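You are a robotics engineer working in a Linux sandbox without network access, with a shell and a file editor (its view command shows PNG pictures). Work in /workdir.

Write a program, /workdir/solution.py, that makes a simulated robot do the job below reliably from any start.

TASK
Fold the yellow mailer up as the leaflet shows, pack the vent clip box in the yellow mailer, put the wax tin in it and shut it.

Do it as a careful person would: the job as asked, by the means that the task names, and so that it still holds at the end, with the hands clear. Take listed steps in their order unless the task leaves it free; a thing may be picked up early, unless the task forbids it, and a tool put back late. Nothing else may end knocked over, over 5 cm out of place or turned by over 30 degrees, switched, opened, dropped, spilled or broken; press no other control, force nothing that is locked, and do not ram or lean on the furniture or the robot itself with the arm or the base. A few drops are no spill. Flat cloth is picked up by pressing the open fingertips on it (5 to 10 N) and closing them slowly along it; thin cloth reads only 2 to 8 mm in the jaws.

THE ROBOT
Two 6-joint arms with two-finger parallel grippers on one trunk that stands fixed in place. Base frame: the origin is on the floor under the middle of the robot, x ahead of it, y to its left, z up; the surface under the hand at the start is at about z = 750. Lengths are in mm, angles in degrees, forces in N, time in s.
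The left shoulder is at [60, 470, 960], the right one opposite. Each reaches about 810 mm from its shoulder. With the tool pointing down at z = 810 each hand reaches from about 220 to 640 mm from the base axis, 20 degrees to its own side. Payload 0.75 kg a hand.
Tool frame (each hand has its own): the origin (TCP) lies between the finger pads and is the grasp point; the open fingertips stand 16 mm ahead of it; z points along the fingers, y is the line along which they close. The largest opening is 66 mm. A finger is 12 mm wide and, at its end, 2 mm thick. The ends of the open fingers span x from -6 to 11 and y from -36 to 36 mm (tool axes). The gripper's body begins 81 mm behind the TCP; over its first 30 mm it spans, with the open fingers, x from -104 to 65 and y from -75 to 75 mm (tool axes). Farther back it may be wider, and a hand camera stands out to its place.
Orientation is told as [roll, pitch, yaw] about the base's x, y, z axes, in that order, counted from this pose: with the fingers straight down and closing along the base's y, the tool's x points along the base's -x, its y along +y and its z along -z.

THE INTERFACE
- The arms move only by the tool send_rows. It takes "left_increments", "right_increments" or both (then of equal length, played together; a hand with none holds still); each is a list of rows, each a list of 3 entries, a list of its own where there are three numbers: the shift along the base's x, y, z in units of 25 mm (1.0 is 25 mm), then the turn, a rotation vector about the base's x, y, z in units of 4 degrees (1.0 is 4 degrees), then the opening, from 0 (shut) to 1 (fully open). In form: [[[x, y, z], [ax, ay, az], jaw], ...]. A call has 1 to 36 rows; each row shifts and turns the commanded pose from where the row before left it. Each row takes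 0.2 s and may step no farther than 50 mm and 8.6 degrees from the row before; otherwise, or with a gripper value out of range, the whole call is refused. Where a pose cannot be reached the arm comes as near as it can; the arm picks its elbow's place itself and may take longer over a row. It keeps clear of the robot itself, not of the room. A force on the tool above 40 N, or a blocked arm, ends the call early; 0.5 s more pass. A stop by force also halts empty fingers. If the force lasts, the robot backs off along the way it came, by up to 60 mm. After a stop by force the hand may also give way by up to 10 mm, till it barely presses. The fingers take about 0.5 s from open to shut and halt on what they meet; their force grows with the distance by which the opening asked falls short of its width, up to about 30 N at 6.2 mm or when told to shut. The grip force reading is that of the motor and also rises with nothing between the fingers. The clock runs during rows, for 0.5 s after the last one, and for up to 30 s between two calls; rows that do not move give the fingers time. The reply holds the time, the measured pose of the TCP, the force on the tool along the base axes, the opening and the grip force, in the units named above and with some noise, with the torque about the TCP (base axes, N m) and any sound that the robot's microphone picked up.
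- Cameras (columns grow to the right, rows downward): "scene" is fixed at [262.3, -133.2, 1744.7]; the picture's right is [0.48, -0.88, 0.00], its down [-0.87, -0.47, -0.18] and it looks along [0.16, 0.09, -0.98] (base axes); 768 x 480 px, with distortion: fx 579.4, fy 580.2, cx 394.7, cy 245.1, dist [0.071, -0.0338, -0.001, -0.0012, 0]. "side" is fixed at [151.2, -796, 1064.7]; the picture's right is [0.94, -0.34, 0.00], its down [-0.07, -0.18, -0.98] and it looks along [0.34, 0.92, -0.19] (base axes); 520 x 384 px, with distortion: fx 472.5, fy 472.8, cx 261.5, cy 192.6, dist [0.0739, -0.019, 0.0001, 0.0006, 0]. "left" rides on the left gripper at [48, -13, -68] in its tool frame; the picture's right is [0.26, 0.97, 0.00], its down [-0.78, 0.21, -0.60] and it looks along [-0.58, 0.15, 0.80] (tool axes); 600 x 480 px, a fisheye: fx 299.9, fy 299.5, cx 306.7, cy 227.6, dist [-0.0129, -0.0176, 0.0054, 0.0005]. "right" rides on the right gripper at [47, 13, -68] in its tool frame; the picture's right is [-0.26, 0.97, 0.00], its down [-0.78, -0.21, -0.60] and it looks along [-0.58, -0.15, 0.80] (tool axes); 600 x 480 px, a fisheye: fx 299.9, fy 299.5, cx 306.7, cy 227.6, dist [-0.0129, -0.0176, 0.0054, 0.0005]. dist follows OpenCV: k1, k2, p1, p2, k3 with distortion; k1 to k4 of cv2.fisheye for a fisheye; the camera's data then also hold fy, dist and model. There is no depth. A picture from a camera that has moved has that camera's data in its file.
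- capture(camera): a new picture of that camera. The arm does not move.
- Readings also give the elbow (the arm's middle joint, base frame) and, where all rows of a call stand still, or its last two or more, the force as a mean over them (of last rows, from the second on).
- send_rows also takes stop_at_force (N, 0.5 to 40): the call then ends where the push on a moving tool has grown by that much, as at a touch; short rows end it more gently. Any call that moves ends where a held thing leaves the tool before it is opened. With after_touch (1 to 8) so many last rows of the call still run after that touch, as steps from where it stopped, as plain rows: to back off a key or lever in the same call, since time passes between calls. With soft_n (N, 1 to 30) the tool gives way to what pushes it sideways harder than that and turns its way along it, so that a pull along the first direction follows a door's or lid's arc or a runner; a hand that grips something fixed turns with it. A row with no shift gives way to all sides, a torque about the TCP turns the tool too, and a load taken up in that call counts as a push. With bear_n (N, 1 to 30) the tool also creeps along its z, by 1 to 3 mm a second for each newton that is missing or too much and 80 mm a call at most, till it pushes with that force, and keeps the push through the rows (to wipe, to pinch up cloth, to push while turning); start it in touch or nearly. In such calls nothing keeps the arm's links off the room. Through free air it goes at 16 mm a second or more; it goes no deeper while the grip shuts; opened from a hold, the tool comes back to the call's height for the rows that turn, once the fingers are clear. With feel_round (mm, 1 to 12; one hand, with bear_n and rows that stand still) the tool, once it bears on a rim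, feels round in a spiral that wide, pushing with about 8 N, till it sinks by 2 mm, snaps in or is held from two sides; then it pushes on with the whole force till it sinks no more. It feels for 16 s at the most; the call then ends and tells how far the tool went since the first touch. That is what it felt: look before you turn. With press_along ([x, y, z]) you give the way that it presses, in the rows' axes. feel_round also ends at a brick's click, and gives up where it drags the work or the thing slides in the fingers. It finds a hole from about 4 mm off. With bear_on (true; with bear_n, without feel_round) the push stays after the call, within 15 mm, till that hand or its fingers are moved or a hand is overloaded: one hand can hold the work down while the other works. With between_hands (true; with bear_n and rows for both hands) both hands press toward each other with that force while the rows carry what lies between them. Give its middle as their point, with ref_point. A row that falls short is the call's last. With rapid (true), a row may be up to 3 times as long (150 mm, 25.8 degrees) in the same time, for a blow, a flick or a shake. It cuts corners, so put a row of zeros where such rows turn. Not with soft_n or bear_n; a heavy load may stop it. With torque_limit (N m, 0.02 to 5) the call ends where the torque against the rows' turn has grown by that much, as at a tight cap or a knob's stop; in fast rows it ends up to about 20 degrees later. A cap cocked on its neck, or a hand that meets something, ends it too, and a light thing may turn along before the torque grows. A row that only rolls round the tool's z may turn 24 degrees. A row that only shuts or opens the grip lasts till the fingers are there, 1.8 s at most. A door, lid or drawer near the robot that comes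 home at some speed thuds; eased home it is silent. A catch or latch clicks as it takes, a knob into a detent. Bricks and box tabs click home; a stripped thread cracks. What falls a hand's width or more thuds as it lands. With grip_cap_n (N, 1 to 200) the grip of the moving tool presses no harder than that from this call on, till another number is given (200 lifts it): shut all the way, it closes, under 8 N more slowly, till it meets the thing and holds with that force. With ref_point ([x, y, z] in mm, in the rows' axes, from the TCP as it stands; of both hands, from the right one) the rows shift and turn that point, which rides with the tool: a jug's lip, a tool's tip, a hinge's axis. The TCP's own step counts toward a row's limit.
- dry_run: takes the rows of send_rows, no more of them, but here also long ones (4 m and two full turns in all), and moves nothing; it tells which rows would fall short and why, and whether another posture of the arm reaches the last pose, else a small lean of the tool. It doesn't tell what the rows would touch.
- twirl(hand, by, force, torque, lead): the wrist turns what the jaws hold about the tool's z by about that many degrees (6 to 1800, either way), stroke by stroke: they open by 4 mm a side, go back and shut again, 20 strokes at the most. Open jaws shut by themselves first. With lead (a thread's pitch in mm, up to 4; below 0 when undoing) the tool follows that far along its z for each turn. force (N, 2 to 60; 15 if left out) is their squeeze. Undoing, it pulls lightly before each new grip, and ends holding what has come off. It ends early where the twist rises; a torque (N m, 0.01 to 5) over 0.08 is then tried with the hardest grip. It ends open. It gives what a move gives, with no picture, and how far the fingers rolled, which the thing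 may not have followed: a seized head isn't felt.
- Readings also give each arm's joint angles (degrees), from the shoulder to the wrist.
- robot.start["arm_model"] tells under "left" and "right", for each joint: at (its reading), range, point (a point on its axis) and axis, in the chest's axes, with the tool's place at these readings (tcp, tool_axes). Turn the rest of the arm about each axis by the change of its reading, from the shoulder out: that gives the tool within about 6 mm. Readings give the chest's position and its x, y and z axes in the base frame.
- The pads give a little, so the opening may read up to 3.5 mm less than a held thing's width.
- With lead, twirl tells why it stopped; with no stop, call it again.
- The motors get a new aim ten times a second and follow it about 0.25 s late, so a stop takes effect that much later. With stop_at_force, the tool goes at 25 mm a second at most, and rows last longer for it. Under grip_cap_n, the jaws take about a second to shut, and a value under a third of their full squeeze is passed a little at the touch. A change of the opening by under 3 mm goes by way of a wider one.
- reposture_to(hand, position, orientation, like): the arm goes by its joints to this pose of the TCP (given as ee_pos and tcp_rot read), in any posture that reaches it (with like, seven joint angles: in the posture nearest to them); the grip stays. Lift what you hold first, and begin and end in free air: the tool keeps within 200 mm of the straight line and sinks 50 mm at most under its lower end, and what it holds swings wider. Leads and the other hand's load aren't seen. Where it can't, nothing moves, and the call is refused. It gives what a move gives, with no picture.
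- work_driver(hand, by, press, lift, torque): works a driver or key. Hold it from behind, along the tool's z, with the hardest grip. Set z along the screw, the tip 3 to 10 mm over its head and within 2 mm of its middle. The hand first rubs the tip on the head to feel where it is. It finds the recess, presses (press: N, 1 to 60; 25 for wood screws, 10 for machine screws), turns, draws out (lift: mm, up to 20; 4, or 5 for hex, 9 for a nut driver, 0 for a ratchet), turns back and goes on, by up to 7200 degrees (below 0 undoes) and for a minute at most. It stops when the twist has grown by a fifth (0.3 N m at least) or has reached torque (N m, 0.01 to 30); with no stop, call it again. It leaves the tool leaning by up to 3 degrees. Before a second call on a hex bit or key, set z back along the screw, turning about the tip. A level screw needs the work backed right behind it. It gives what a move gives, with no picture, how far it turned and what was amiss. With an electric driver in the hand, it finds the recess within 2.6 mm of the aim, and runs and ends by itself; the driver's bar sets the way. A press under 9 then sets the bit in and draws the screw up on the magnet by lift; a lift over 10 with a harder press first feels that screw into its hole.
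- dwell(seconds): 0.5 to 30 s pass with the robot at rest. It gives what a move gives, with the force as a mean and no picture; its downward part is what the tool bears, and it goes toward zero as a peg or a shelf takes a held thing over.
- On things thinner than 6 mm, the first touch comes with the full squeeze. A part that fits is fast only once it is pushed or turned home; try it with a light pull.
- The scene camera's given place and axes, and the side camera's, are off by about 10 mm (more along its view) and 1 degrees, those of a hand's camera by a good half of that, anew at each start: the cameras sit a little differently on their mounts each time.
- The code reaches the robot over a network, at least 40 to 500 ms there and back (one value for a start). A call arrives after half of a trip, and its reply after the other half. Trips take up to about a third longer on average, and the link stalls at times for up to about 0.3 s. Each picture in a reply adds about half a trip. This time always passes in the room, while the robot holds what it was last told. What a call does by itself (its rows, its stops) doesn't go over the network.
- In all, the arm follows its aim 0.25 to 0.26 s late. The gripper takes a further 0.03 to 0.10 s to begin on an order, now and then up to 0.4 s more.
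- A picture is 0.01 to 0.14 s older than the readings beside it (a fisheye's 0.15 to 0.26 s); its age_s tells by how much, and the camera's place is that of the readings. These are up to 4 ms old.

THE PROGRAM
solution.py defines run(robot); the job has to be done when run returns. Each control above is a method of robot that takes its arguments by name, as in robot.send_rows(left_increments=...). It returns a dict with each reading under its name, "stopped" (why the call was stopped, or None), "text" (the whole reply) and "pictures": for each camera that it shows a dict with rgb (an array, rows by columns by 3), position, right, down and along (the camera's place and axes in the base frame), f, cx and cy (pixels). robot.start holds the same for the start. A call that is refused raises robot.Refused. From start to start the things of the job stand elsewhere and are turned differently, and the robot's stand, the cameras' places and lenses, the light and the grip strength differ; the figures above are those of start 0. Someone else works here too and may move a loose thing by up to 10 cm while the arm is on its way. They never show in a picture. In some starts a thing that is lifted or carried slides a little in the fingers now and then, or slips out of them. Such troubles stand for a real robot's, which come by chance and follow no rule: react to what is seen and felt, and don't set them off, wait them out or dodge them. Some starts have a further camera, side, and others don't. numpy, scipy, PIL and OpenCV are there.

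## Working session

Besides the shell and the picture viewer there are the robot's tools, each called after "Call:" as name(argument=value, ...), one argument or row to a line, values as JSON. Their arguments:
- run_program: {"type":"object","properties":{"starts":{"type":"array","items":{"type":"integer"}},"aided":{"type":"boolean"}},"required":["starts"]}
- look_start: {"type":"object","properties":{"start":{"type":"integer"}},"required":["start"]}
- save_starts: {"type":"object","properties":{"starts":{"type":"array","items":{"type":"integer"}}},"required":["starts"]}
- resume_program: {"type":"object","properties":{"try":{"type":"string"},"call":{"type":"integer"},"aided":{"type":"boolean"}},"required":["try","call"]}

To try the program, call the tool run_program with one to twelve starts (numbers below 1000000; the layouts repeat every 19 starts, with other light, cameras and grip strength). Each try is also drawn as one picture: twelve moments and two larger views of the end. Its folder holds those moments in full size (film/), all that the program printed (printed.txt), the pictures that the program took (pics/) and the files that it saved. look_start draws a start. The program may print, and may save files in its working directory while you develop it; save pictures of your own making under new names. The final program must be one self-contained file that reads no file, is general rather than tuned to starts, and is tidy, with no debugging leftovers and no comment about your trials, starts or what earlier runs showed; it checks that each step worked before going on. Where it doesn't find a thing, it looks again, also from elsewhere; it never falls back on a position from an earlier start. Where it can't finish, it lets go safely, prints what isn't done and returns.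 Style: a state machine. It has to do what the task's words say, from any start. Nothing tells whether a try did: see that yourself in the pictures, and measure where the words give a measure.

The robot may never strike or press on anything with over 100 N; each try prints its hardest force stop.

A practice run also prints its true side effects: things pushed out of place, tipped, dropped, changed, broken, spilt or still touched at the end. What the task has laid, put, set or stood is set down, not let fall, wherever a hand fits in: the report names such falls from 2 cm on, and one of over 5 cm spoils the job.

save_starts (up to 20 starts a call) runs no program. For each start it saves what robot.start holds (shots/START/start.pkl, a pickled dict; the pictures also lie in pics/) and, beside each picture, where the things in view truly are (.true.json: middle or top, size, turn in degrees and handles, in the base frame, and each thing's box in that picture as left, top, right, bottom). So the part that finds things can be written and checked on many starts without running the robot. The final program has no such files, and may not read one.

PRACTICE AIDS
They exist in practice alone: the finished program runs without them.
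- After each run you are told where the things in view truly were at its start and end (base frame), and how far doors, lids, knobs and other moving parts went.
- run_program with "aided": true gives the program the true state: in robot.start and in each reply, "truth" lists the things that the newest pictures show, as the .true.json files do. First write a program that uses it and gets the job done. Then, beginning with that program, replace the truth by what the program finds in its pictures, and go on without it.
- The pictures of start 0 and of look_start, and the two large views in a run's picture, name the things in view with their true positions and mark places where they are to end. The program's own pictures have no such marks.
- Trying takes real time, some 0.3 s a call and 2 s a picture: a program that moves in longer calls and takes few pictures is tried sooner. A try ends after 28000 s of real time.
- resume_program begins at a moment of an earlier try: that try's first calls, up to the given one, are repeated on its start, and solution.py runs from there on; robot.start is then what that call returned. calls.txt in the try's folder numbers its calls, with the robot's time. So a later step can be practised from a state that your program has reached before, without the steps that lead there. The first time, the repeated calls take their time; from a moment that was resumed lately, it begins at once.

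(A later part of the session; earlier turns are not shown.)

```bash
cd /workdir; python3 sm.py 060 | cut -c1-2600
```

```text
## 060_start10
1.survey@0 off [-2.4 -1.7] edge 252 blank [380 55 -20] ; 2mar@25 ; 3plb@27 |[31 24 -20] |[10 7 -6] ; 4plb@45 |[9 7 -5] |[1 2 -1] ; 5lif@63 lean 13 |[2 1 -1] F 34 ; 6lib@77 |[-4 6 -1] F 34 B 37 ; 7stf@94 |[-1 6 -0] F 84 B 37 ; 8stb@103 |[-1 6 -1] F 83 B 81 ; 9rie@113 |[-1 6 -1] F 76 B 81 RFE 88 ; 10rie@122 |[0 6 -1] F 77 B 72 RBE 88 ; 11lee@131 |[0 6 -1] F 76 B 72 LFE 90 ; 12lee@145 |[1 7 -1] F 76 B 71 LBE 89 ; 13les@154 |[1 7 -1] F 76 B 71 <creased> M[4 -4 -1] LO 56 LT 10 |[7 3 -1] F 75 B 71 LO 27 LT 2 LI 6(1) ; 14les@178 |[6 3 -1] F 87 B 87 LI 7(1) RFE 106 RBE 104 click <rolled> F 86 B 88 LO 90 LT 85 LI 95 RFE 102 |[6 3 -1] F 82 B 79 RFE 89 RBE 87 ; 15les@203 ; 16ris@203 click <rolled> F? 80 B? 81 RO 90 RT 83 RI 98 |[7 5 -1] ; 17ris@231 ; 18pab@231 |[7 5 -1] |[6 9 -2] packed [ 3.3 29.4  0.2] ; 19pat@266 |[6 8 -2] 284 tin right [339 13 0] 0.59 true[340 13 843 50] |[4 9 -1] packed [  3.  -27.5   0.8] ; 20riw@298 |[2 13 -1] e[3 1 -0] LID 0(5) |[-5 15 -1] e[1 1 2] RW 97 |[-3 15 -2] e[3 0 1] ; 21lew@322 |[-8 9 -3] RW 102(96) |[-14 8 0] LW 93 RW 107(96) ; 22fot@341 |[-28 2 -3] e[2 1 0] TUCK 51 LW 92(96) RW 107(96) ; 23fot@353 ; 24shl@353 <hold> LW 96 RW 96 <sq 3 80> LID 11 TUCK 76 LW 96 RW 96 <sq 24 108> LID 23 TUCK 110 LW 96 RW 96 <sq 58 108> LID 60 TUCK 105 LW 96 RW 96 <sq 66 105> LID 69 TUCK 100 LW 96 RW 96 <sq open> LID 66 TUCK 98 RW 96 <squared> F 89 B? 91 LID 92 RW 96 |[-29 2 -3] F 90 LID 90 TUCK 88 RW 107(96) ; 25shl@385 ; 26.retire@385 The mailer is folded, packed and shut. end t833
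## 060_start12
1.survey@0 off [-7.6  3.6] edge 246 blank [370 75 6] ; 2mar@25 aside wax tin [ 418.5 -201.     0. ] [ 546. -186.] ; 3mar@49 ; 4plb@51 |[21 49 6] |[4 0 1] ; 5plb@70 |[4 1 1] |[1 -1 -0] TILT[-0 -0 -2] ; 6lif@86 lean 7 |[3 -2 -0] F 37 ; 7lib@100 |[-3 5 -1] F 38 B 38 ; 8stf@116 |[-1 5 -0] F 85 B 38 ; 9stb@125 |[-2 4 -1] F 84 B 82 ; 10rie@135 |[-2 4 -1] F 77 B 81 RFE 88 ; 11rie@144 |[-1 4 -1] F 77 B 73 RBE 88 ; 12lee@153 <front ear> M[2 2 -0] LFE 150 |[1 6 -1] F 76 B 72 LFE 92 ; 13lee@167 |[1 6 -1] F 76 B 72 LBE 90 ; 14les@176 |[1 6 -1] F 76 B 72 <creased> M[2 -4 -1] LO 54 LT 14 |[4 2 -2] F 76 B 72 LO 28 LT 3 LI 4 ; 15les@200 |[3 3 -2] F 82 B 87 LI 6(1) RFE 102 RBE 104 click <rolled> M[1 -3 -0] F 81 B 87 LO 90 LT 81 LI 99 RBE 84 |[2 0 -1] F 82 B 87 RFE 91(86) RBE 88 ; 16les@225 ; 17ris@225 click <rolled> F? 81 B? 87 RO 90 RT 85 RI 96 |[3 2 -0] ; 18ris@251 ; 19pab@251 |[4 1 -0] |[3 2 -1] packed [ 1.9 31.3 -1.2] ; 20pat@280 |[3 2 -1] 298 tin right [330 5 0] 0.64 true[331 5 838 -76] |[1 0 0] packed [  3.8 -24.5  -0.2] ; 21riw@312 |[-0 1 0] |[-3 5 -1] RW 96 |[-4 5 -0] ; 22lew@333 |[-4 4 -0] RW 102(95) |[-7 2 1] LW 97 RW 106(95) ; 23fot@349 |[-7 -0 1] TUCK 51 ; 24fot@360 ; 25shl@360 <hold> <sq 8 80> LID 8 TUCK 81 <sq 24 108> LID 20 TUCK 111 <sq 58 108> LID 60 TUCK 109 <sq 66 105> LID 68 TUCK 104 <sq open> LID 64 TUCK 99 <squared> M[-3 -1 -2] F 89 B? 92 LID 92 |[-6 -0 1] F 89 LID 88 TUCK 88 ; 26shl@393 ; 27.retire@393 The mailer is folded, packed and shut. end t944
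## 060_start13
1.survey@0 off [ 0.5 -2. ] edge 255 blank [400 25 -1] ; 2mar@25 aside wax tin [ 478.8 -228.     0. ] [ 556. -192.] ; 3mar@47 ; 4plb@49 |[50 0 -2] |[4 0 -1] ; 5plb@68 |[4 0 -1] |[1 0 0] ; 6lif@87 lean 13 |[2 -2 1] F 37 ; 7lib@101 |[-4 5 0] F 36 B 39 ; 8stf@115 |[-1 4 1] F 85 B 39 ; 9stb@124 |[-2 4 0] F 84 B 82 ; 10rie@134 |[-1 4 0] F 76 B 81 RFE 90 ; 11rie@143 |[-0 3 0] F 76 B 72 RBE 90 ; 12lee@152 <front ear> M[2 2 -0] LFE 155 |[2 5 0] F 74 B 72 LFE 93 ; 13lee@166 |[2 6 0] F 74 B 73 LBE 89 ; 14les@175 |[2 6 0] F 75 B 73 <creased> M[2 -5 -1] LO 57 |[5 1 -0] F 74 B 73 LO 29 LT -1 LI 3 ; 15les@197 |[5 2 -0] F 87 B 88 RFE 103 RBE 101 click <rolled> M[2 -3 -1] F 87 B 87 LFE 90 LO 90 LT 81 LI 99 |[4 -2 0] F 84 B 83 RFE 92 RBE 89 ; 16les@223 ; 17ris@223 click <rolled> M[3 -0 1] F? 84 B? 83 RO 90 RT 85 RI 95 |[4 -3 -1] ; 18ris@253 ; 19pab@253 |[4 -4 -1] |[3 -3 -1] packed [ 2.1 31.7  1. ] ; 20pat@290 |[4 -3 -1] 308 tin right [339 -4 0] 0.59 true[341 -5 842 -69] |[1 -5 1] packed [  3.7 -27.   -0.5] ; 21riw@324 |[-4 0 1] |[-8 2 -1] RW 85(95) |[-8 1 -1] RW 86(95) ; 22lew@347 |[-11 -4 -2] e[2 -0 -0] RW 88(95) |[-16 -6 0] e[2 0 -0] LW 97 ; 23fot@363 |[-26 -11 -3] TUCK 48 ; 24fot@377 ; 25shl@377 <hold> <sq 5 78> LID 8 TUCK 79 <sq 24 109> LID 22 TUCK 109 <sq 58 109> LID 59 TUCK 106 <sq 66 106> LID 67 TUCK 102 <sq open> LID 64 TUCK 99 <squared> F 89 B? 91 LID 92 |[-25 -11 -4] F 89 LID 90 TUCK 86 ; 26shl@411 ; 27.retire@411 The mailer is folded, packed and shut. end t942
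## 060_start16
1.survey@0 off [-0.  -1.4] edge 255 blank [350 -22 14] ; 2mar@25 aside wax tin [ 466.4 -286.5    0. ] [ 554. -226.] ; 3mar@43 ; 4plb@45 |[0 -13 14] |[3 -4 1] ; 5plb@62 |[3 -4 1] |[1 0 0] ; 6lif@79 lean 13 |[3 -1 0] F 36 ; 7lib@92 |[-2 5 0] F 36 B 39 ; 8stf@107 |[-1 5 0] F 85 B 38 ; 9stb@116 |[-2 4 -0] F 84 B 82 RFE -5(-0) ; 10rie@126 |[-1 4 0] F 76 B 82 RFE 91 ; 11rie@135 |[-1 4 0] F 77 B 73 RFE 91(86) RBE 85 ; 12lee@144 <front ear> M[2 3 -0] LFE 152 RFE 86 |[2 7 0] F 75 B 73 LFE 92 ; 13lee@158 |[3 7 -0] F 75 B 72 LBE 89 ; 14les@167 |[3 7 -0] F 75 B 72 <creased> M[2 -3 -1] LO 56 LT 12 |[4 4 -1] F 75 B 72 LO 28 LT 3 LI 4 ; 15les@188 |[4 5 -1] F 85 B 84 LT 2(6) RFE 103 RBE 102 click <rolled> M[3 -5 -1] F 85 B 85 LFE 90 LO 90 LT 82 LI 99 RFE 86 RBE 83 |[7 -2 -1] F 85 B 85 RFE 91(86) RBE 86 ; 16les@212 ; 17ris@212 click <rolled> F? 85 B? 83 RO 90 RT 85 RI 96 |[5 -4 -2] ; 18ris@241 ; 19pab@241 250 box left None 0.65 true[467 230 758 80] While packing the vent clip box: the vent clip box is no longer where it was. ; 20pab@255 |[5 -3 -2] |[6 -3 -2] |[6 -3 -1] packed [ 2.9 31.4  1.5] ; 21pat@299 |[5 -4 -1] |[5 -6 -1] packed [  1.6 -26.3   0.9] ; 22riw@331 |[2 -0 -1] e[2 -1 0] |[-2 2 -2] e[2 -0 0] RW 93 |[-2 1 -2] ; 23lew@352 |[-6 -4 -2] e[2 -2 0] |[-10 -6 -1] e[2 -2 0] LW 96 RW 103(95) ; 24fot@369 |[-13 -8 -2] TUCK 52 RW 106(95) ; 25fot@380 ; 26shl@380 <hold> RW 95 <sq 6 81> LID 9 TUCK 81 RW 95 <sq 24 110> LID 18 TUCK 112 RW 95 <sq 58 110> LID 59 TUCK 111 RW 95 <sq 66 107> LID 70 TUCK 106 RW 95 <sq open> LID 65 TUCK 98 RW 95 <squared> F 89 B? 91 LID 92 RW 95 |[-13 -8 -2] F 89 LID 89 TUCK 87 RW 106(95) ; 27shl@413 ; 28.retire@413 The mailer is folded, packed and shut. end t982
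## 060_start3
1.survey@0 off [ 5.1 -0.8] edge 258 blank [349 2 20] ; 2mar@25 aside wax tin [ 463.1 -253.5    0. ] [ 558. -214.] ; 3mar@46 ; 4plb@48 |[2 -0 19] |[4 -5 3] TILT[0 0 -2] ; 5plb@66 |[3 -5 3] TILT[0 0 -3] |[0 -1 1] ; 6lif@85 lean 11 |[3 -4 1] F 35 ; 7lib@98 |[0 0 0] F 34 B 37 ; 8stf@113 |[2 -0 0] F 85 B 37 ; 9stb@122 |[-1 -1 -0] F 85 B 81 ; 10rie@132 |[-1 0 -0] F 78 B 81 RFE 86 ; 11rie@141 |[-0 0 -0] F 78 B 72 RBE 87 ; 12lee@150 |[-0 -0 0] F 78 B 72 LFE 92 ; 13lee@164 |[0 0 0] F 78 B 72 LBE 87 ; 14les@173 |[-0 1 0] F 78 B 72 <creased> M[3 -1 -0] LO 56 LT 17 |[4 -1 -0] F 78 B 71 LO 27 LT 6 LI 5 ; 15les@194 |[3 0 -0] F 84 B 86 RFE 102 RBE 99(104) click <rolled> M[-0 -2 1] F 83 B 87 LO 90 LT 83 LI 97 RFE 84 RBE 90 |[2 -4 1] F 82 B 85 RFE 87 RBE 87 ; 16les@219 ; 17ris@219 click <rolled> F? 82 B? 85 RO 90 RT 83 RI 97 |[3 -5 0] ; 18ris@245 ; 19pab@245 |[2 -4 0] |[1 -3 -1] packed [ 0.6 35.   0.6] ; 20pat@282 |[1 -2 -1] 301 tin right [339 -28 0] 0.65 true[340 -29 838 82] |[0 -5 0] packed [  3.  -26.7  -0.1] ; 21riw@314 |[-1 -2 0] |[-5 1 -1] RW 94 |[-5 0 -1] e[1 -2 -0] ; 22lew@335 |[-6 -3 -2] e[2 -2 0] |[-9 -6 0] e[2 -2 0] LW 97 ; 23fot@351 |[-11 -9 -1] e[2 -1 0] TUCK 50 ; 24fot@362 ; 25shl@362 <hold> <sq 5 79> LID 8 TUCK 78 <sq 24 108> LID 22 TUCK 110 <sq 58 108> LID 58 TUCK 110 <sq 66 105> LID 67 TUCK 101 <sq open> LID 65 TUCK 99 <squared> M[-2 0 -0] F 89 B? 91 LID 92 |[-12 -9 -1] F 90 LID 90 TUCK 86 ; 26shl@394 ; 27.retire@394 The mailer is folded, packed and shut. end t884
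## 060_start5
1.survey@0 off [2.6 3.6] edge 256 blank [381 16 -25] ; 2mar@25 aside vent clip box [557.  193.5 -42. ] [554. 236.] ; 3mar@50 51 box scene [548 234 -10] 0.71 true[553 236 758 -11] aside wax tin [ 384.5 -225.     0. ] [ 556. -196.] ; 4mar@69 70 box scene [550 234 -10] 0.71 true[553 236 758 -11] ; 5plb@71 |[34 -0 -25] |[20 8 -10] ; 6plb@90 |[20 8 -10] |[5 1 -2] ; 7plb@108 |[5 1 -2] |[1 1 -0] ; 8lif@126 lean 13 |[3 -1 0] F 34 ; 9lib@140 |[-4 6 -0] F 35 B 38 ; 10stf@156 |[-2 6 -0] F 85 B 38 ; 11stb@165 |[-3 6 -1] F 84 B 81 ; 12rie@175 |[-3 6 -1] F 76 B 81 RFE 94 ; 13rie@184 |[-3 6 -1] F 76 B 72 RBE 87 ; 14lee@193 <front ear> M[2 0 -0] LFE 153 RFE 90 |[-0 7 -1] F 75 B 72 LFE 95(91) ; 15lee@207 |[0 8 -1] F 75 B 71 LFE 96(91) LBE 90 ; 16les@216 |[0 7 -1] F 76 B 71 <creased> M[1 -2 -1] LO 56 LT 12 |[1 7 -2] F 76 B 71 LO 28 LT 2(6) LI 7(1) ; 17les@239 |[1 7 -1] F 86 B 88 LI 8(1) RFE 105 RBE 101 click <rolled> F 85 B 88 LFE 90 LO 90 LT 83 LI 98 RBE 84 |[-2 7 -1] F 84 B 87 RFE 94 RBE 87 ; 18les@264 ; 19ris@264 click <rolled> F? 83 B? 85 RO 90 RT 82 RI 98 |[-2 8 -0] ; 20ris@292 ; 21pab@292 |[-2 8 -0] |[-3 10 -1] packed [ 0.6 30.9  1.1] ; 22pat@324 |[-3 10 -1] 342 tin right None 0.51 true[336 2 844 -30] |[-5 9 -0] packed [  4.7 -28.2   0.4] ; 23riw@361 |[-8 12 0] |[-11 16 -1] RW 88(95) |[-11 15 -1] RW 86(95) ; 24lew@385 |[-13 15 -1] RW 86(95) |[-17 11 1] LW 92 RW 88(95) ; 25fot@406 |[-20 9 -1] TUCK 48 RW 87(95) ; 26fot@418 ; 27shl@418 <hold> RW 95 <sq 7 79> LID 10 TUCK 78 RW 95 <sq 24 110> LID 18 TUCK 113 RW 95 <sq 58 110> LID 59 TUCK 109 RW 95 <sq 66 107> LID 70 TUCK 101 RW 95 <sq open> LID 65 TUCK 99 RW 95 <squared> F 89 B? 91 LID 92 RW 95 |[-16 11 -1] F 89 LID 87 TUCK 89 RW 87(95) ; 28shl@449 ; 29.retire@449 The mailer is folded, packed and shut. end t913
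## 060_start6
1.survey@0 off [-1.4 -2.9] edge 254 blank [349 -67 -5] ; 2mar@25 aside vent clip box [486.9 112.5  88. ] [554. 194.] ; 3mar@48 ; 4plb@50 |[-2 -60 -5] |[6 0 0] ; 5plb@66 |[6 0 -0] |[-0 0 0] ; 6lif@82 lean 13 |[1 -1 0] F 35 ; 7lib@95 |[-4 4 -0] F 35 B 38 ; 8stf@110 |[-3 4 -0] F 84 B 38 ; 9stb@119 |[-5 5 -1] e[0 2 0] F 84 B 81 ; 10rie@129 |[-3 5 -0] F 77 B 81 RFE 89 ; 11rie@138 |[-3 4 -0] F 76 B 73 RBE 87 ; 12lee@147 |[-2 6 -0] F 75 B 72 LFE 92 ; 13lee@161 |[-1 6 -0] F 75 B 71 LBE 89 ; 14les@170 |[-1 6 -0] F 76 B 71 <creased> M[2 -5 -1] LO 54 LT 15 |[1 3 -1] F 76 B 71 LO 27 LT 4 LI 3 ; 15les@194 |[1 3 -1] e[0 2 0] F 86 B 85 RFE 102 RBE 101 click <rolled> M[-0 -3 -0] F 85 B 86 LO 90 LT 81 LI 99 |[1 0 -1] F 82 B 79 RFE 91 RBE 87 ; 16les@219 ; 17ris@219 click <rolled> M[4 2 1] F? 80 B? 81 RO 90 RT 80 RI 100 |[4 2 -1] ; 18ris@246 ; 19pab@246 |[4 2 -1] |[2 6 -2] e[-2 1 -0] packed [ 1.2 31.2  1.8] ; 20pat@279 |[3 5 -2] 295 tin right None 0.55 true[341 -30 842 15] |[1 4 -1] packed [  4.9 -26.2   1.3] ; 21riw@308 |[-3 11 -1] LID 0(5) |[-7 13 -3] RW 97 |[-8 13 -3] ; 22lew@329 | q0.64[-11 8 -3] RW 102(96) |[-17 7 -1] LW 95 RW 108(96) ; 23fot@347 |[-26 3 -2] TUCK 50 RW 108(96) ; 24fot@360 ; 25shl@360 <hold> RW 96 <sq 3 79> LID 9 TUCK 78 RW 96 <sq 24 107> LID 19 TUCK 114 RW 96 <sq 58 107> LID 57 TUCK 112 RW 96 <sq 66 104> LID 66 TUCK 102 RW 96 <sq open> LID 64 TUCK 98 RW 96 <squared> F 89 B? 91 LID 92 RW 96 |[-20 3 -3] F 89 LID 90 TUCK 87 ; 26shl@391 ; 27.retire@391 The mailer is folded, packed and shut. end t872
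## 060_start7
1.survey@0 off [ 2.  -2.8] edge 257 blank [380 99 1] ; 2mar@25 26 box scene [531 324 -42] 0.79 true[533 331 758 -45] ; 3plb@27 |[31 66 1] |[11 5 1] ; 4plb@43 |[11 5 1] |[-0 -2 0] ; 5lif@59 lean 13 |[1 -3 0] F 35 ; 6lib@72 |[-5 3 -0] F 35 B 38 ; 7stf@89 |[-3 3 0] F 85 B 38 ; 8stb@98 |[-4 4 -0] e[0 2 -0] F 84 B 80 ; 9rie@108 <front ear> M[1 -2 1] F 77 RFE 150 |[-3 4 -0] e[0 2 -0] F 77 B 80 RFE 87 ; 10rie@117 <back ear> M[-0 -2 0] B 70 RBE 145 |[-3 3 0] F 77 B 72 RBE 88 ; 11lee@126 |[-3 4 0] F 76 B 71 LFE 94(89) ; 12lee@140 |[-3 4 0] F 76 B 71 LFE 94(89) LBE 89 ; 13les@149 |[-2 4 0] F 76 B 70 LBE 90(86) <creased> M[2 -4 -0] LBE 86 LO 58 LT 11 |[0 0 -0] F 75 B 70 LFE 95(88) LBE 90(86) LO 30 LT 1(5) LI 4 ; 14les@170 |[0 0 -0] F 85 B 87 RFE 105 RBE 102 click <rolled> M[2 -3 0] F 84 B 87 LO 90 LT 85 LI 96 |[1 -3 -0] F 81 B 80 LT 80(84) RFE 90 RBE 88 ; 15les@197 ; 16ris@197 click <rolled> M[4 -1 0] F? 80 B? 81 RO 90 RT 83 RI 98 |[4 -4 -1] ; 17ris@223 ; 18pab@223 224 box scene [531 324 -42] 0.79 true[533 331 758 -45] |[5 -4 -1] |[4 -1 -2] packed [ 0.6 32.5 -2.5] ; 19pat@259 266 tin right [551 -183 0] 0.95 true[555 -181 758 -52] |[4 -2 -1] 277 tin right [342 3 0] 0.57 true[343 2 838 -64] |[2 0 -1] packed [  6.  -27.9   0.9] ; 20riw@294 |[-3 6 -1] LID 0(5) |[-7 8 -3] e[2 1 -0] LID 0(4) RW 98 |[-8 8 -3] ; 21lew@316 |[-11 2 -3] e[2 0 -0] B 86(82) LID 0(5) |[-17 -0 -0] LID 0(4) LW 96 ; 22fot@332 |[-32 -5 -3] TUCK 51 RW 100(95) ; 23fot@345 ; 24shl@345 <hold> RW 95 <sq 2 79> B 85 LID 9 TUCK 79 RW 95 <sq 24 107> LID 20 TUCK 116 RW 95 <sq 58 107> M[-3 -2 -2] LID 53 TUCK 118 RW 95 <sq 66 104> M[-3 -2 -2] LID 63 TUCK 115 RW 95 <sq open> M[-3 -2 -2] LID 62 TUCK 98 RW 95 <squared> M[-5 -2 -3] F 89 B? 91 LID 92 RW 95 |[-35 -6 -6] F 89 LID 89 TUCK 88 RW 100(95) ; 25shl@375 ; 26.retire@375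 The mailer is folded, packed and shut. end t804
```

```bash
cd /workdir && ls && wc -l prog/*.py && cat b2.py && cat prog/10_geo.py prog/20_kin.py
```

```text
avg.npy
b2.py
build.py
cal1.pkl
d1.py
d10.py
d11.py
d12.py
d2.py
d3.py
d4.py
d5.py
d6.py
d7.py
d8.py
d9.py
dev.py
devwrap.py
e.py
e1.py
e2.py
e3.py
ed.py
exp1.py
exp10.py
exp11.py
exp12.py
exp13.py
exp14.py
exp15.py
exp16.py
exp17.py
exp18.py
exp19.py
exp2.py
exp20.py
exp21.py
exp22.py
exp23.py
exp24.py
exp25.py
exp26.py
exp27.py
exp28.py
exp3.py
exp4.py
exp5.py
exp6.py
exp7.py
exp8.py
exp9.py
fake.py
forces.py
geom.py
k1.py
k10.py
k11.py
k12.py
k13.py
k2.py
k3.py
k4.py
k5.py
k6.py
k7.py
k8.py
k9.py
l1.py
l2.py
l3.py
l4.py
last.sh
lg.sh
low.pkl
m1.py
m2.py
m3.py
m4.py
m5.py
m6.py
pg.py
pics
post.py
prog
runs
shots
show.py
sm.py
solution.py
src
start0
t1.py
t10.py
t11.py
t12.py
t2.py
t3.py
t4.py
t5.py
t6.py
t7.py
t8.py
t9.py
x1.py
   122 prog/10_geo.py
    80 prog/20_kin.py
    78 prog/30_model.py
   205 prog/40_calib.py
   197 prog/45_track.py
    98 prog/47_things.py
   206 prog/50_motion.py
   188 prog/60_poses.py
   143 prog/70_bench.py
   417 prog/72_folds.py
   138 prog/74_carry.py
   258 prog/80_job.py
  2130 total
# b2.py [-r run n] [-s state,state] [-n max states] [-p] [-x extra.py]
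import sys,base64,zlib,glob,argparse,pickletools
p=argparse.ArgumentParser(); p.add_argument('-r',nargs='+'); p.add_argument('-s',default=''); p.add_argument('-n',type=int,default=45); p.add_argument('-p',action='store_true'); p.add_argument('-x'); a=p.parse_args()
src=''.join(open(f).read() for f in sorted(glob.glob('prog/[0-9]*.py')))
h=open('src/dev_head.py').read(); w=open('devwrap.py').read().replace('#TRUTH',h[h.index('TNAME='):h.index('class Spy')])
blob=None
if a.r:
    blob={}
    for r,n in zip(a.r[::2],a.r[1::2]):
        run=sorted(glob.glob(f'runs/{r}' if '_' in r else f'runs/{r}*'))[0]; raw=open(f'{run}/state_{n}.pkl','rb').read()
        call=next(x for o,x,_ in pickletools.genops(raw) if o.name.startswith('BININT'))
        t=float([l.split()[1] for l in open(run+'/calls.txt') if l.split()[0]==str(call)][0]); blob[t]=base64.b64encode(zlib.compress(raw)).decode()
        print(run,'call',call,t)
open('solution.py','w').write(src+w+f'\nBLOB={blob!r}\nSTOP={a.s.split(",")!r}\nLIMIT=[{a.n+1}]\nPICS={a.p}\n'+(open(a.x).read() if a.x else ''))
import copy
import math
import re
from collections import Counter

import cv2
import numpy as np
from scipy.optimize import least_squares
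from scipy.spatial import ConvexHull
from scipy.spatial.transform import Rotation as Rot

HANDS = ('left', 'right')
SIDE = {'left': 1.0, 'right': -1.0}
X, Y, Z = np.eye(3)
DOWN = np.diag([-1.0, 1.0, -1.0])
TIP = 16.0


def unit(v):
    v = np.asarray(v, float)
    return v / np.linalg.norm(v)


def turn(axis, degrees):
    """Rotation matrix about a unit axis."""
    return cv2.Rodrigues(np.asarray(axis, float) * math.radians(degrees))[0]


def from_rotvec(degrees):
    return cv2.Rodrigues(np.radians(np.asarray(degrees, float)))[0]


def to_rotvec(matrix):
    return Rot.from_matrix(matrix).as_rotvec(degrees=True)


def pose(rotation=None, position=(0, 0, 0)):
    t = np.eye(4)
    if rotation is not None:
        t[:3, :3] = rotation
    t[:3, 3] = position
    return t


def inverse(t):
    return pose(t[:3, :3].T, -t[:3, :3].T @ t[:3, 3])


def apply(t, points):
    return np.asarray(points, float) @ t[:3, :3].T + t[:3, 3]


def about(point, axis, degrees):
    """The motion that turns about the line through point along axis."""
    r = turn(axis, degrees)
    point = np.asarray(point, float)
    return pose(r, point - r @ point)


def apart(a, b):
    """The distance and the angle between two poses."""
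    return np.linalg.norm(b[:3, 3] - a[:3, 3]), np.linalg.norm(to_rotvec(b[:3, :3] @ a[:3, :3].T))


def from_rpy(rpy):
    return Rot.from_euler('xyz', rpy, degrees=True).as_matrix() @ DOWN


def to_rpy(rotation):
    return Rot.from_matrix(rotation @ DOWN).as_euler('xyz', degrees=True)


def reading_pose(reply, hand):
    return pose(from_rpy(reply[hand + '_tcp_rot']), reply[hand + '_ee_pos'])


class Lens:
    """Maps between rays in a camera's frame (right, down, along) and pixels."""

    def __init__(self, picture):
        self.f = np.array([picture['f'], picture.get('fy', picture['f'])], float)
        self.c = np.array([picture['cx'], picture['cy']], float)
        self.fisheye = picture.get('model') == 'fisheye'
        self.dist = np.array(picture.get('dist', np.zeros(5)), float)

    def project(self, points):
        p = np.asarray(points, float)
        k = self.dist
        if self.fisheye:
            r = np.maximum(np.hypot(p[..., 0], p[..., 1]), 1e-9)
            th = np.arctan2(r, p[..., 2])
            t2 = np.minimum(th * th, 2.4)
            scale = th * (1 + t2 * (k[0] + t2 * (k[1] + t2 * (k[2] + t2 * k[3])))) / r
            return p[..., :2] * scale[..., None] * self.f + self.c
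        z = np.maximum(p[..., 2], 1e-3)
        x, y = p[..., 0] / z, p[..., 1] / z
        r2 = np.minimum(x * x + y * y, 1.5)
        g = 1 + r2 * (k[0] + r2 * (k[1] + r2 * k[4]))
        xd = x * g + 2 * k[2] * x * y + k[3] * (r2 + 2 * x * x)
        yd = y * g + k[2] * (r2 + 2 * y * y) + 2 * k[3] * x * y
        return np.stack([xd, yd], -1) * self.f + self.c

    def rays(self, pixels):
        d = (np.asarray(pixels, float) - self.c) / self.f
        k = self.dist
        if self.fisheye:
            rd = np.maximum(np.linalg.norm(d, axis=-1), 1e-9)
            th = rd.copy()
            for _ in range(8):
                t2 = th * th
                th = rd / (1 + t2 * (k[0] + t2 * (k[1] + t2 * (k[2] + t2 * k[3]))))
            return np.concatenate([d * (np.sin(th) / rd)[..., None], np.cos(th)[..., None]], -1)
        p = np.concatenate([d, np.ones(d.shape[:-1] + (1,))], -1)
        for _ in range(8):
            p[..., :2] += d - (self.project(p) - self.c) / self.f
        return p / np.linalg.norm(p, axis=-1, keepdims=True)


def camera_pose(picture):
    axes = np.array([picture['right'], picture['down'], picture['along']], float).T
    u, _, vt = np.linalg.svd(axes)
    return pose(u @ vt, picture['position'])


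def arm_frames(hand, q):
    """Points and axes of the six joints, and the tool's pose, at joint angles q (degrees)."""
    s = SIDE[hand]
    axes = [-s * Z, Y, Y, Z, Y, Z]
    links = [(60, s * 470, 960), (0, 0, 0), (60, 0, 300), (0, 0, 300), (0, 0, 0), (0, 0, 0)]
    axes[3], axes[5] = -s * Z, -s * Z
    t = np.eye(4)
    points, directions = [], []
    for link, axis, angle in zip(links, axes, q):
        t = t @ pose(turn(axis, angle), link)
        points.append(t[:3, 3])
        directions.append(t[:3, :3] @ axis)
    return np.array(points), np.array(directions), t @ pose(None, (0, 0, 199.7))


def tool_pose(hand, q):
    return arm_frames(hand, q)[2]


def solve_joints(hand, target, near):
    """Joint angles that put the tool at target; the wrist is kept nearest to the angles near."""
    s = SIDE[hand]
    w = target[:3, 3] - 199.7 * target[:3, 2] - (60, s * 470, 960)
    upper, fore, crook = math.hypot(60, 300), 300.0, math.atan2(60, 300)
    span = min(np.linalg.norm(w), upper + fore - 0.01)
    bend = math.acos(np.clip((span ** 2 - upper ** 2 - fore ** 2) / (2 * upper * fore), -1, 1))
    lean = math.atan2(math.hypot(w[0], w[1]), w[2])
    lean -= math.atan2(fore * math.sin(bend), upper + fore * math.cos(bend))
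    q = np.degrees([-s * math.atan2(w[1], w[0]), lean - crook, bend + crook])
    r = (turn(Z, -s * q[0]) @ turn(Y, q[1] + q[2])).T @ target[:3, :3]
    wrists = []
    for flip in (1, -1):
        pitch = math.atan2(flip * math.hypot(r[0, 2], r[1, 2]), r[2, 2])
        roll = math.atan2(flip * r[1, 2], flip * r[0, 2])
        spin = math.atan2(flip * r[2, 1], -flip * r[2, 0])
        wrist = np.degrees([-s * roll, pitch, -s * spin])
        wrists.append(near[3:] + (wrist - near[3:] + 180) % 360 - 180)
    return np.r_[q, min(wrists, key=lambda a: np.abs(a - near[3:]).sum())]


def usual_joints(hand, target):
    """Joint angles for target with the wrist bent the way it is at the start."""
    q = solve_joints(hand, target, np.zeros(6))
    if q[4] < 0:
        q = q * (1, 1, 1, 1, -1, 1) + (0, 0, 0, 180, 0, 180)
    return (q + 180) % 360 - 180


def jacobian(hand, q):
    """Shift of the TCP (mm) and turn of the tool (degrees) for one degree of each joint."""
    points, axes, tool = arm_frames(hand, q)
    return np.r_[np.cross(axes, tool[:3, 3] - points).T * math.pi / 180, axes.T]


def weight_torques(hand, q):
    """Rough torques (N m) with which the motors bear the arm's own weight."""
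    p, axes, tool = arm_frames(hand, q)
    masses = [(0.8, 1, p[1] + 0.68 * (p[2] - p[1])), (0.32, 2, p[2] + 0.35 * (p[3] - p[2])),
              (0.41, 3, p[2] + 0.84 * (p[3] - p[2])), (0.115, 4, p[3] + 45 * tool[:3, 2]),
              (0.75, 5, p[3] + 100 * tool[:3, 2] - 10 * tool[:3, 0])]
    torques = np.zeros(6)
    for mass, link, centre in masses:
        arms = centre - p[:link + 1]
        torques[:link + 1] += (axes[:link + 1, 0] * arms[:, 1] - axes[:link + 1, 1] * arms[:, 0]) * mass * 0.00981
    return torques


def facing(along, camera_side):
    """Tool axes: fingers point along `along`, the hand camera sits toward `camera_side`."""
    z = unit(along)
    x = unit(np.asarray(camera_side, float) - z * np.dot(camera_side, z))
    return np.array([x, np.cross(z, x), z]).T


def between(a, b, t):
    """The pose a share t of the way from a to b."""
    rotation = from_rotvec(to_rotvec(b[:3, :3] @ a[:3, :3].T) * t) @ a[:3, :3]
    return pose(rotation, a[:3, 3] + (b[:3, 3] - a[:3, 3]) * t)
```

```bash
cd /workdir && cat prog/30_model.py prog/40_calib.py
```

```text
# ---------------------------------------------------------------- the mailer as hinged panels

TABLE, CARD = 750.0, 3.0
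HALF_DEPTH, HALF_WIDTH, WALL = 46.5, 93.2, 59.2
EAR_HINGE, WING_HINGE = 90.0, 82.0
LID_HINGE, TUCK_HINGE = HALF_DEPTH + WALL, 195.4
TOP_HINGE, INNER_HINGE = 152.3, 159.1


def mirrored(half):
    """A whole outline from its left half."""
    return list(half) + [(u, -v) for u, v in reversed(half)]


def make_panels():
    """For each panel: its parent, a point of its crease, the crease's axis and the outline, all in the flat blank."""
    panels = {
        'floor': (None, (0, 0), Z, mirrored([(-HALF_DEPTH, HALF_WIDTH), (HALF_DEPTH, HALF_WIDTH)])),
        'front': ('floor', (-HALF_DEPTH, 0), Y,
                  mirrored([(-95, 2), (-100, 8.8), (-105.1, 10), (-105.1, EAR_HINGE), (-HALF_DEPTH, EAR_HINGE)])),
        'back': ('floor', (HALF_DEPTH, 0), -Y, mirrored([(HALF_DEPTH, EAR_HINGE), (LID_HINGE, EAR_HINGE)])),
        'lid': ('back', (LID_HINGE, 0), -Y, mirrored([(LID_HINGE, WING_HINGE), (TUCK_HINGE, WING_HINGE)])),
        'tuck': ('lid', (TUCK_HINGE, 0), -Y,
                 mirrored([(TUCK_HINGE, 76.7), (234, 76.7), (242, 74.6), (247.4, 69), (249.4, 61)]))}
    ear = [(50.5, EAR_HINGE), (50.5, 128.7), (54, 132), (87.7, 132), (103, 107.5), (103.5, EAR_HINGE)]
    for hand, s in SIDE.items():
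        for name, parent, crease, outline in (
                ('front ear', 'front', EAR_HINGE, [(-u, v) for u, v in ear]),
                ('back ear', 'back', EAR_HINGE, ear),
                ('outer', 'floor', HALF_WIDTH,
                 [(-47.7, HALF_WIDTH), (-47.7, TOP_HINGE), (47.7, TOP_HINGE), (47.7, HALF_WIDTH)]),
                ('top', hand + ' outer', TOP_HINGE,
                 [(-44, TOP_HINGE), (-43.7, INNER_HINGE), (43.7, INNER_HINGE), (44, TOP_HINGE)]),
                ('inner', hand + ' top', INNER_HINGE,
                 [(-43.7, INNER_HINGE), (-41, 216.2), (41, 216.2), (43.7, INNER_HINGE)]),
                ('wing', 'lid', WING_HINGE, [(109.4, WING_HINGE), (112.3, 93.6), (118.9, 105.1), (134, 121.5),
                                             (146.8, 132), (171.7, 132), (188.9, WING_HINGE)])):
            panels[hand + ' ' + name] = (parent, (0, s * crease), s * X, [(u, s * v) for u, v in outline])
    return {name: (parent, np.r_[point, CARD / 2], axis, np.array(outline, float))
            for name, (parent, point, axis, outline) in panels.items()}


PANELS = make_panels()
CREASES = [name for name in PANELS if name != 'floor']


def panel_poses(angles):
    """For each panel, the motion from its place in the flat blank to its place at these crease angles."""
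    poses = {'floor': np.eye(4)}
    for name in CREASES:
        parent, point, axis, _ = PANELS[name]
        poses[name] = poses[parent] @ about(point, axis, angles.get(name, 0.0))
    return poses


def flat_pose(x, y, yaw):
    """A frame on the table; the mailer's lies under the middle of its floor, with u away from the robot."""
    return pose(turn(Z, yaw), (x, y, TABLE))


def flat_place(frame):
    return np.array([frame[0, 3], frame[1, 3], math.degrees(math.atan2(frame[1, 0], frame[0, 0]))])


BORDERS = {name: ConvexHull(panel[3]).equations for name, panel in PANELS.items()}


def outside(name, points):
    """How far points of the flat blank lie outside a panel (below zero inside)."""
    return (points[..., :2] @ BORDERS[name][:, :2].T + BORDERS[name][:, 2]).max(-1)


def card_distance(points, angles):
    """The distance from points in the mailer's frame to the nearest card."""
    local = {name: apply(inverse(t), points) for name, t in panel_poses(angles).items()}
    return np.min([np.hypot(np.maximum(outside(name, p), 0), p[..., 2] - CARD / 2) for name, p in local.items()], 0)


# ---------------------------------------------------------------- the flat blank and the fingers in pictures

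NOMINAL_MOUNT = {hand: pose(np.array([[0.2588 * s, -0.7765, -0.5745], [0.9659, 0.2081 * s, 0.1539 * s],
                                      [0, -0.5948, 0.8039]]), (47.3, -12.5 * s, -68.4))
                 for hand, s in SIDE.items()}
# Half of the blank's outline (u away from the robot, v to the left), from the middle of its floor.
HALF_OUTLINE = np.array([
    (-95, 0), (-96.5, 5.5), (-100, 8.8), (-105.1, 10), (-105.1, 90), (-103, 91), (-103, 107.5), (-87.7, 132),
    (-54, 132), (-50.5, 128.7), (-47.7, 132), (-47.7, 152.4), (-44, 152.4), (-41, 216.2), (41, 216.2),
    (44, 152.4), (47.7, 152.4), (47.7, 132), (50.5, 128.7), (54, 132), (87.7, 132), (103, 107.5), (104, 90),
    (109.4, 82), (112.3, 93.6), (118.9, 105.1), (134, 121.5), (146.8, 132), (171.7, 132), (188.9, 82), (195.4, 82),
    (195.4, 76.7), (234, 76.7), (242, 74.6), (247.4, 69), (249.4, 61), (249.4, 0)])
BLANK = np.r_[HALF_OUTLINE, HALF_OUTLINE[::-1] * (1, -1)]
WORKSPACE = (160, 700, -480, 480)


def nudge(x):
    """A small motion from a shift (mm) and a rotation vector (degrees)."""
    return pose(from_rotvec(x[3:6]), x[:3])


def outline_samples():
    """Points on the blank's upper outline, with their outward directions."""
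    points, normals = [], []
    for a, b in zip(HALF_OUTLINE[:-1], HALF_OUTLINE[1:]):
        length = np.linalg.norm(b - a)
        if length >= 12:
            d = (b - a) / length
            for t in np.linspace(3, length - 3, max(2, int(length / 4))):
                for s in (1, -1):
                    points.append((a[0] + d[0] * t, s * (a[1] + d[1] * t), CARD))
                    normals.append((-d[1], s * d[0], 0))
    return np.array(points), np.array(normals)


def purity(rgb):
    """About 0.5 on the yellow card, 0.2 on the table and 0 on grey."""
    return (rgb[..., :2].min(-1) - rgb[..., 2]) / (rgb[..., :2].max(-1) + 10)


def smoothed(picture, sigma):
    return cv2.GaussianBlur(picture['rgb'].astype(np.float32), (0, 0), sigma)


def disc(radius):
    return cv2.getStructuringElement(cv2.MORPH_ELLIPSE, (2 * radius + 1, 2 * radius + 1))


def top_view(lens, camera, image, box, height, cell):
    """An image laid onto a level plane; rows run along the base's x, columns along its y."""
    xs, ys = np.arange(box[0], box[1], cell), np.arange(box[2], box[3], cell)
    grid = np.stack(list(np.meshgrid(xs, ys, indexing='ij')) + [np.full((len(xs), len(ys)), height)], -1)
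    pixels = lens.project(apply(inverse(camera), grid)).astype(np.float32)
    return cv2.remap(image, pixels[..., 0], pixels[..., 1], cv2.INTER_LINEAR)


def match_outline(seen, box, cell, outline, yaws, rim):
    """The place (x, y, yaw) where an outline best fits a top view that is 1 on the thing, and the score."""
    half = int((np.linalg.norm(outline, axis=1).max() + rim) / cell) + 1
    seen = cv2.copyMakeBorder(seen.astype(np.float32), half, half, half, half, cv2.BORDER_CONSTANT)
    best = (-np.inf, None)
    for yaw in yaws:
        corners = (outline @ turn(Z, yaw)[:2, :2].T / cell + half + 0.375)[:, ::-1]
        fine = cv2.fillPoly(np.zeros((8 * half + 4,) * 2, np.float32), [np.round(corners * 4).astype(np.int32)], 1.0)
        shape = cv2.resize(fine, (2 * half + 1,) * 2, interpolation=cv2.INTER_AREA)
        ring = cv2.dilate(shape, disc(round(rim / cell))) - shape
        _, score, _, at = cv2.minMaxLoc(cv2.matchTemplate(seen, (shape - ring) / shape.sum(), cv2.TM_CCORR))
        if score > best[0]:
            best = (score, np.array([box[0] + at[1] * cell, box[2] + at[0] * cell, yaw]))
    return best[1], best[0]


def search_blank(picture, camera):
    """The flat blank's rough place and how well it matches (0 to 1)."""
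    yellow = (purity(smoothed(picture, 0.8)) > 0.38).astype(np.float32)
    seen = top_view(Lens(picture), camera, yellow, WORKSPACE, TABLE + CARD, 4.0)
    return match_outline(seen, WORKSPACE, 4.0, BLANK, range(-60, 61, 2), 16)


def edge_normals(lens, to_camera, points, tangents, outwards):
    """Pixels of edge points and the edges' normals there, pointing outward."""
    p = lens.project(apply(to_camera, points))
    t = lens.project(apply(to_camera, points + 0.5 * tangents)) - p
    o = lens.project(apply(to_camera, points + 0.5 * outwards)) - p
    n = np.stack([t[:, 1], -t[:, 0]], 1) / np.maximum(np.linalg.norm(t, axis=1, keepdims=True), 1e-9)
    return p, n * np.where((n * o).sum(1) < 0, -1.0, 1.0)[:, None]


def profiles(image, p, n, reach):
    """The image along each normal, in half pixels, from reach + 5 pixels inside to as far outside."""
    at = (p[:, None] + n[:, None] * np.arange(-reach - 5, reach + 5.01, 0.5)[None, :, None]).astype(np.float32)
    return cv2.remap(image, at[..., 0], at[..., 1], cv2.INTER_LINEAR)


def strongest_step(drop, allowed, reach, least):
    """Where along each profile the allowed drop is greatest (pixels), and whether it is a clear one."""
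    rows = np.arange(len(drop))
    k = np.clip((drop * allowed).argmax(1), 1, drop.shape[1] - 2)
    a, b, c = drop[rows, k - 1], drop[rows, k], drop[rows, k + 1]
    good = (b > least) & allowed[rows, k] & (b >= a) & (b >= c)
    return k / 2 - reach + 0.25 * (a - c) / np.minimum(a - 2 * b + c, -1e-3), good


def edge_errors(lens, to_camera, points, pixels, normals):
    return ((lens.project(apply(to_camera, points)) - pixels) * normals).sum(1)


def fit_blank(picture, camera):
    """Refine a camera's pose in the flat blank's frame. Gives it with the edge points that fit."""
    lens = Lens(picture)
    points, outwards = outline_samples()
    rgb = smoothed(picture, 0.7)
    chroma, value = rgb[..., 1] - rgb[..., 2], rgb.max(2)
    edges = None
    for reach in (30, 20, 12, 6, 3, 3):
        p, n = edge_normals(lens, inverse(camera), points, np.cross(outwards, Z), outwards)
        c, v = profiles(chroma, p, n, reach), profiles(value, p, n, reach)
        pure = c / (v + 10)
        allowed = (pure[:, 4:-16] > 0.4) & (pure[:, 18:-2] < 0.33) & (v[:, 20:] > 60)
        offset, good = strongest_step(c[:, 8:-12] - c[:, 12:-8], allowed, reach, 10)
        if good.sum() < 30:
            return camera, None
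        edges = (points[good], (p + n * offset[:, None])[good], n[good])
        damping = 0.15 if reach > 6 else 0.02
        fit = least_squares(lambda x: np.r_[edge_errors(lens, inverse(camera @ nudge(x)), *edges), x * damping],
                            np.zeros(6), loss='soft_l1' if reach > 6 else 'cauchy', f_scale=max(0.5, reach / 8))
        camera = camera @ nudge(fit.x)
    close = np.abs(edge_errors(lens, inverse(camera), *edges)) < 1.0
    return camera, tuple(part[close] for part in edges) if close.sum() >= 60 else None


FINGER_X = 3.5      # the middle of a fingertip along the tool's x


def finger_section(gap, side, back):
    """The four corners of a finger, so many mm back from its tip."""
    x0, x1 = FINGER_X - 4.95 - 0.344 * back, FINGER_X + 4.95 + 0.21 * back
    y0, y1 = gap / 2 - 0.13 + 0.091 * back, gap / 2 + 1.46 + 0.407 * back
    return np.array([(x, side * y, TIP - back) for x, y in ((x0, y0), (x1, y0), (x1, y1), (x0, y1))])


def finger_outline(gap, eye):
    """Points, tangents and outward directions on both fingers' outlines as seen from eye."""
    samples = []
    for side in (1, -1):
        corners = np.r_[finger_section(gap, side, 0), finger_section(gap, side, 32)]
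        for i, j in [(k, (k + 1) % 4) for k in range(4)] + [(k, k + 4) for k in range(4)]:
            a, b = corners[i], corners[j]
            beside = (corners - eye) @ unit(np.cross(a - eye, b - eye))
            length = np.linalg.norm(b - a)
            if length > 5 and (beside.min() > -1e-3 or beside.max() < 1e-3):
                for t in np.linspace(1.5 / length, 1 - 1.5 / length, 8 if length < 15 else 14):
                    point = a + (b - a) * t
                    samples.append((point, (b - a) / length, unit(point - corners.mean(0))))
    return [np.array(part) for part in zip(*samples)]


def fit_fingers(shots, mount):
    """A hand camera's pose on its hand, from the open fingers in its (picture, gap) shots."""
    lens = Lens(shots[0][0])
    values = [smoothed(picture, 0.7)[..., :2].mean(2) for picture, _ in shots]
    x = np.zeros(6)
    for reach in (30, 30, 20, 12, 6, 3, 3):
        found = []
        for value, (_, gap) in zip(values, shots):
            camera = mount @ nudge(x)
            points, tangents, outwards = finger_outline(gap, camera[:3, 3])
            p, n = edge_normals(lens, inverse(camera), points, tangents, outwards)
            v = profiles(value, p, n, reach)
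            allowed = (v[:, :-20] < 62) & (v[:, 2:-18] < 62)
            offset, good = strongest_step(v[:, 12:-8] - v[:, 8:-12], allowed, reach, 12)
            found.append((points[good], (p + n * offset[:, None])[good], n[good]))
        edges = [np.concatenate(part) for part in zip(*found)]
        weights = np.array([0.1, 0.1, 0.1, 3, 3, 3])
        x = least_squares(lambda x: np.r_[edge_errors(lens, inverse(mount @ nudge(x)), *edges), x * weights], x,
                          loss='soft_l1' if reach > 6 else 'cauchy', f_scale=max(0.5, reach / 10)).x
    close = np.abs(edge_errors(lens, inverse(mount @ nudge(x)), *edges)) < 1.0
    return mount @ nudge(x), close.sum() / (len(shots) * len(points))


def solve_calibration(views, mounts, place):
    """Joint offsets, hand camera mounts and the blank's place from views of (hand, joints, camera in blank)."""
    def unpack(x):
        parts = {}
        for k, hand in enumerate(HANDS):
            own = x[3 + 12 * k:15 + 12 * k]
            parts[hand] = (own[:6], about((0, 0, TIP), unit(own[9:] + 1e-9), np.linalg.norm(own[9:]))
                           @ pose(None, own[6:9]) @ mounts[hand])
        return flat_pose(*x[:3]), parts

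    def errors(x):
        frame, parts = unpack(x)
        out = []
        for hand, q, seen in views:
            bias, mount = parts[hand]
            read, true = tool_pose(hand, q + bias), frame @ seen @ inverse(mount)
            out.append(np.r_[(true[:3, 3] - read[:3, 3]) / 1.0, to_rotvec(true[:3, :3] @ read[:3, :3].T) / 0.3])
        return np.array(out)

    spread = np.r_[50, 50, 10, np.tile([0.8, 0.7, 1.0, 2, 2, 2, 0.2, 0.2, 0.2, 0.5, 0.5, 0.5], 2)]
    first = np.r_[place, np.zeros(24)]
    x = least_squares(lambda x: np.r_[errors(x).ravel(), (x - first) / spread], first, loss='soft_l1', f_scale=2).x
    return unpack(x) + (errors(x),)
```

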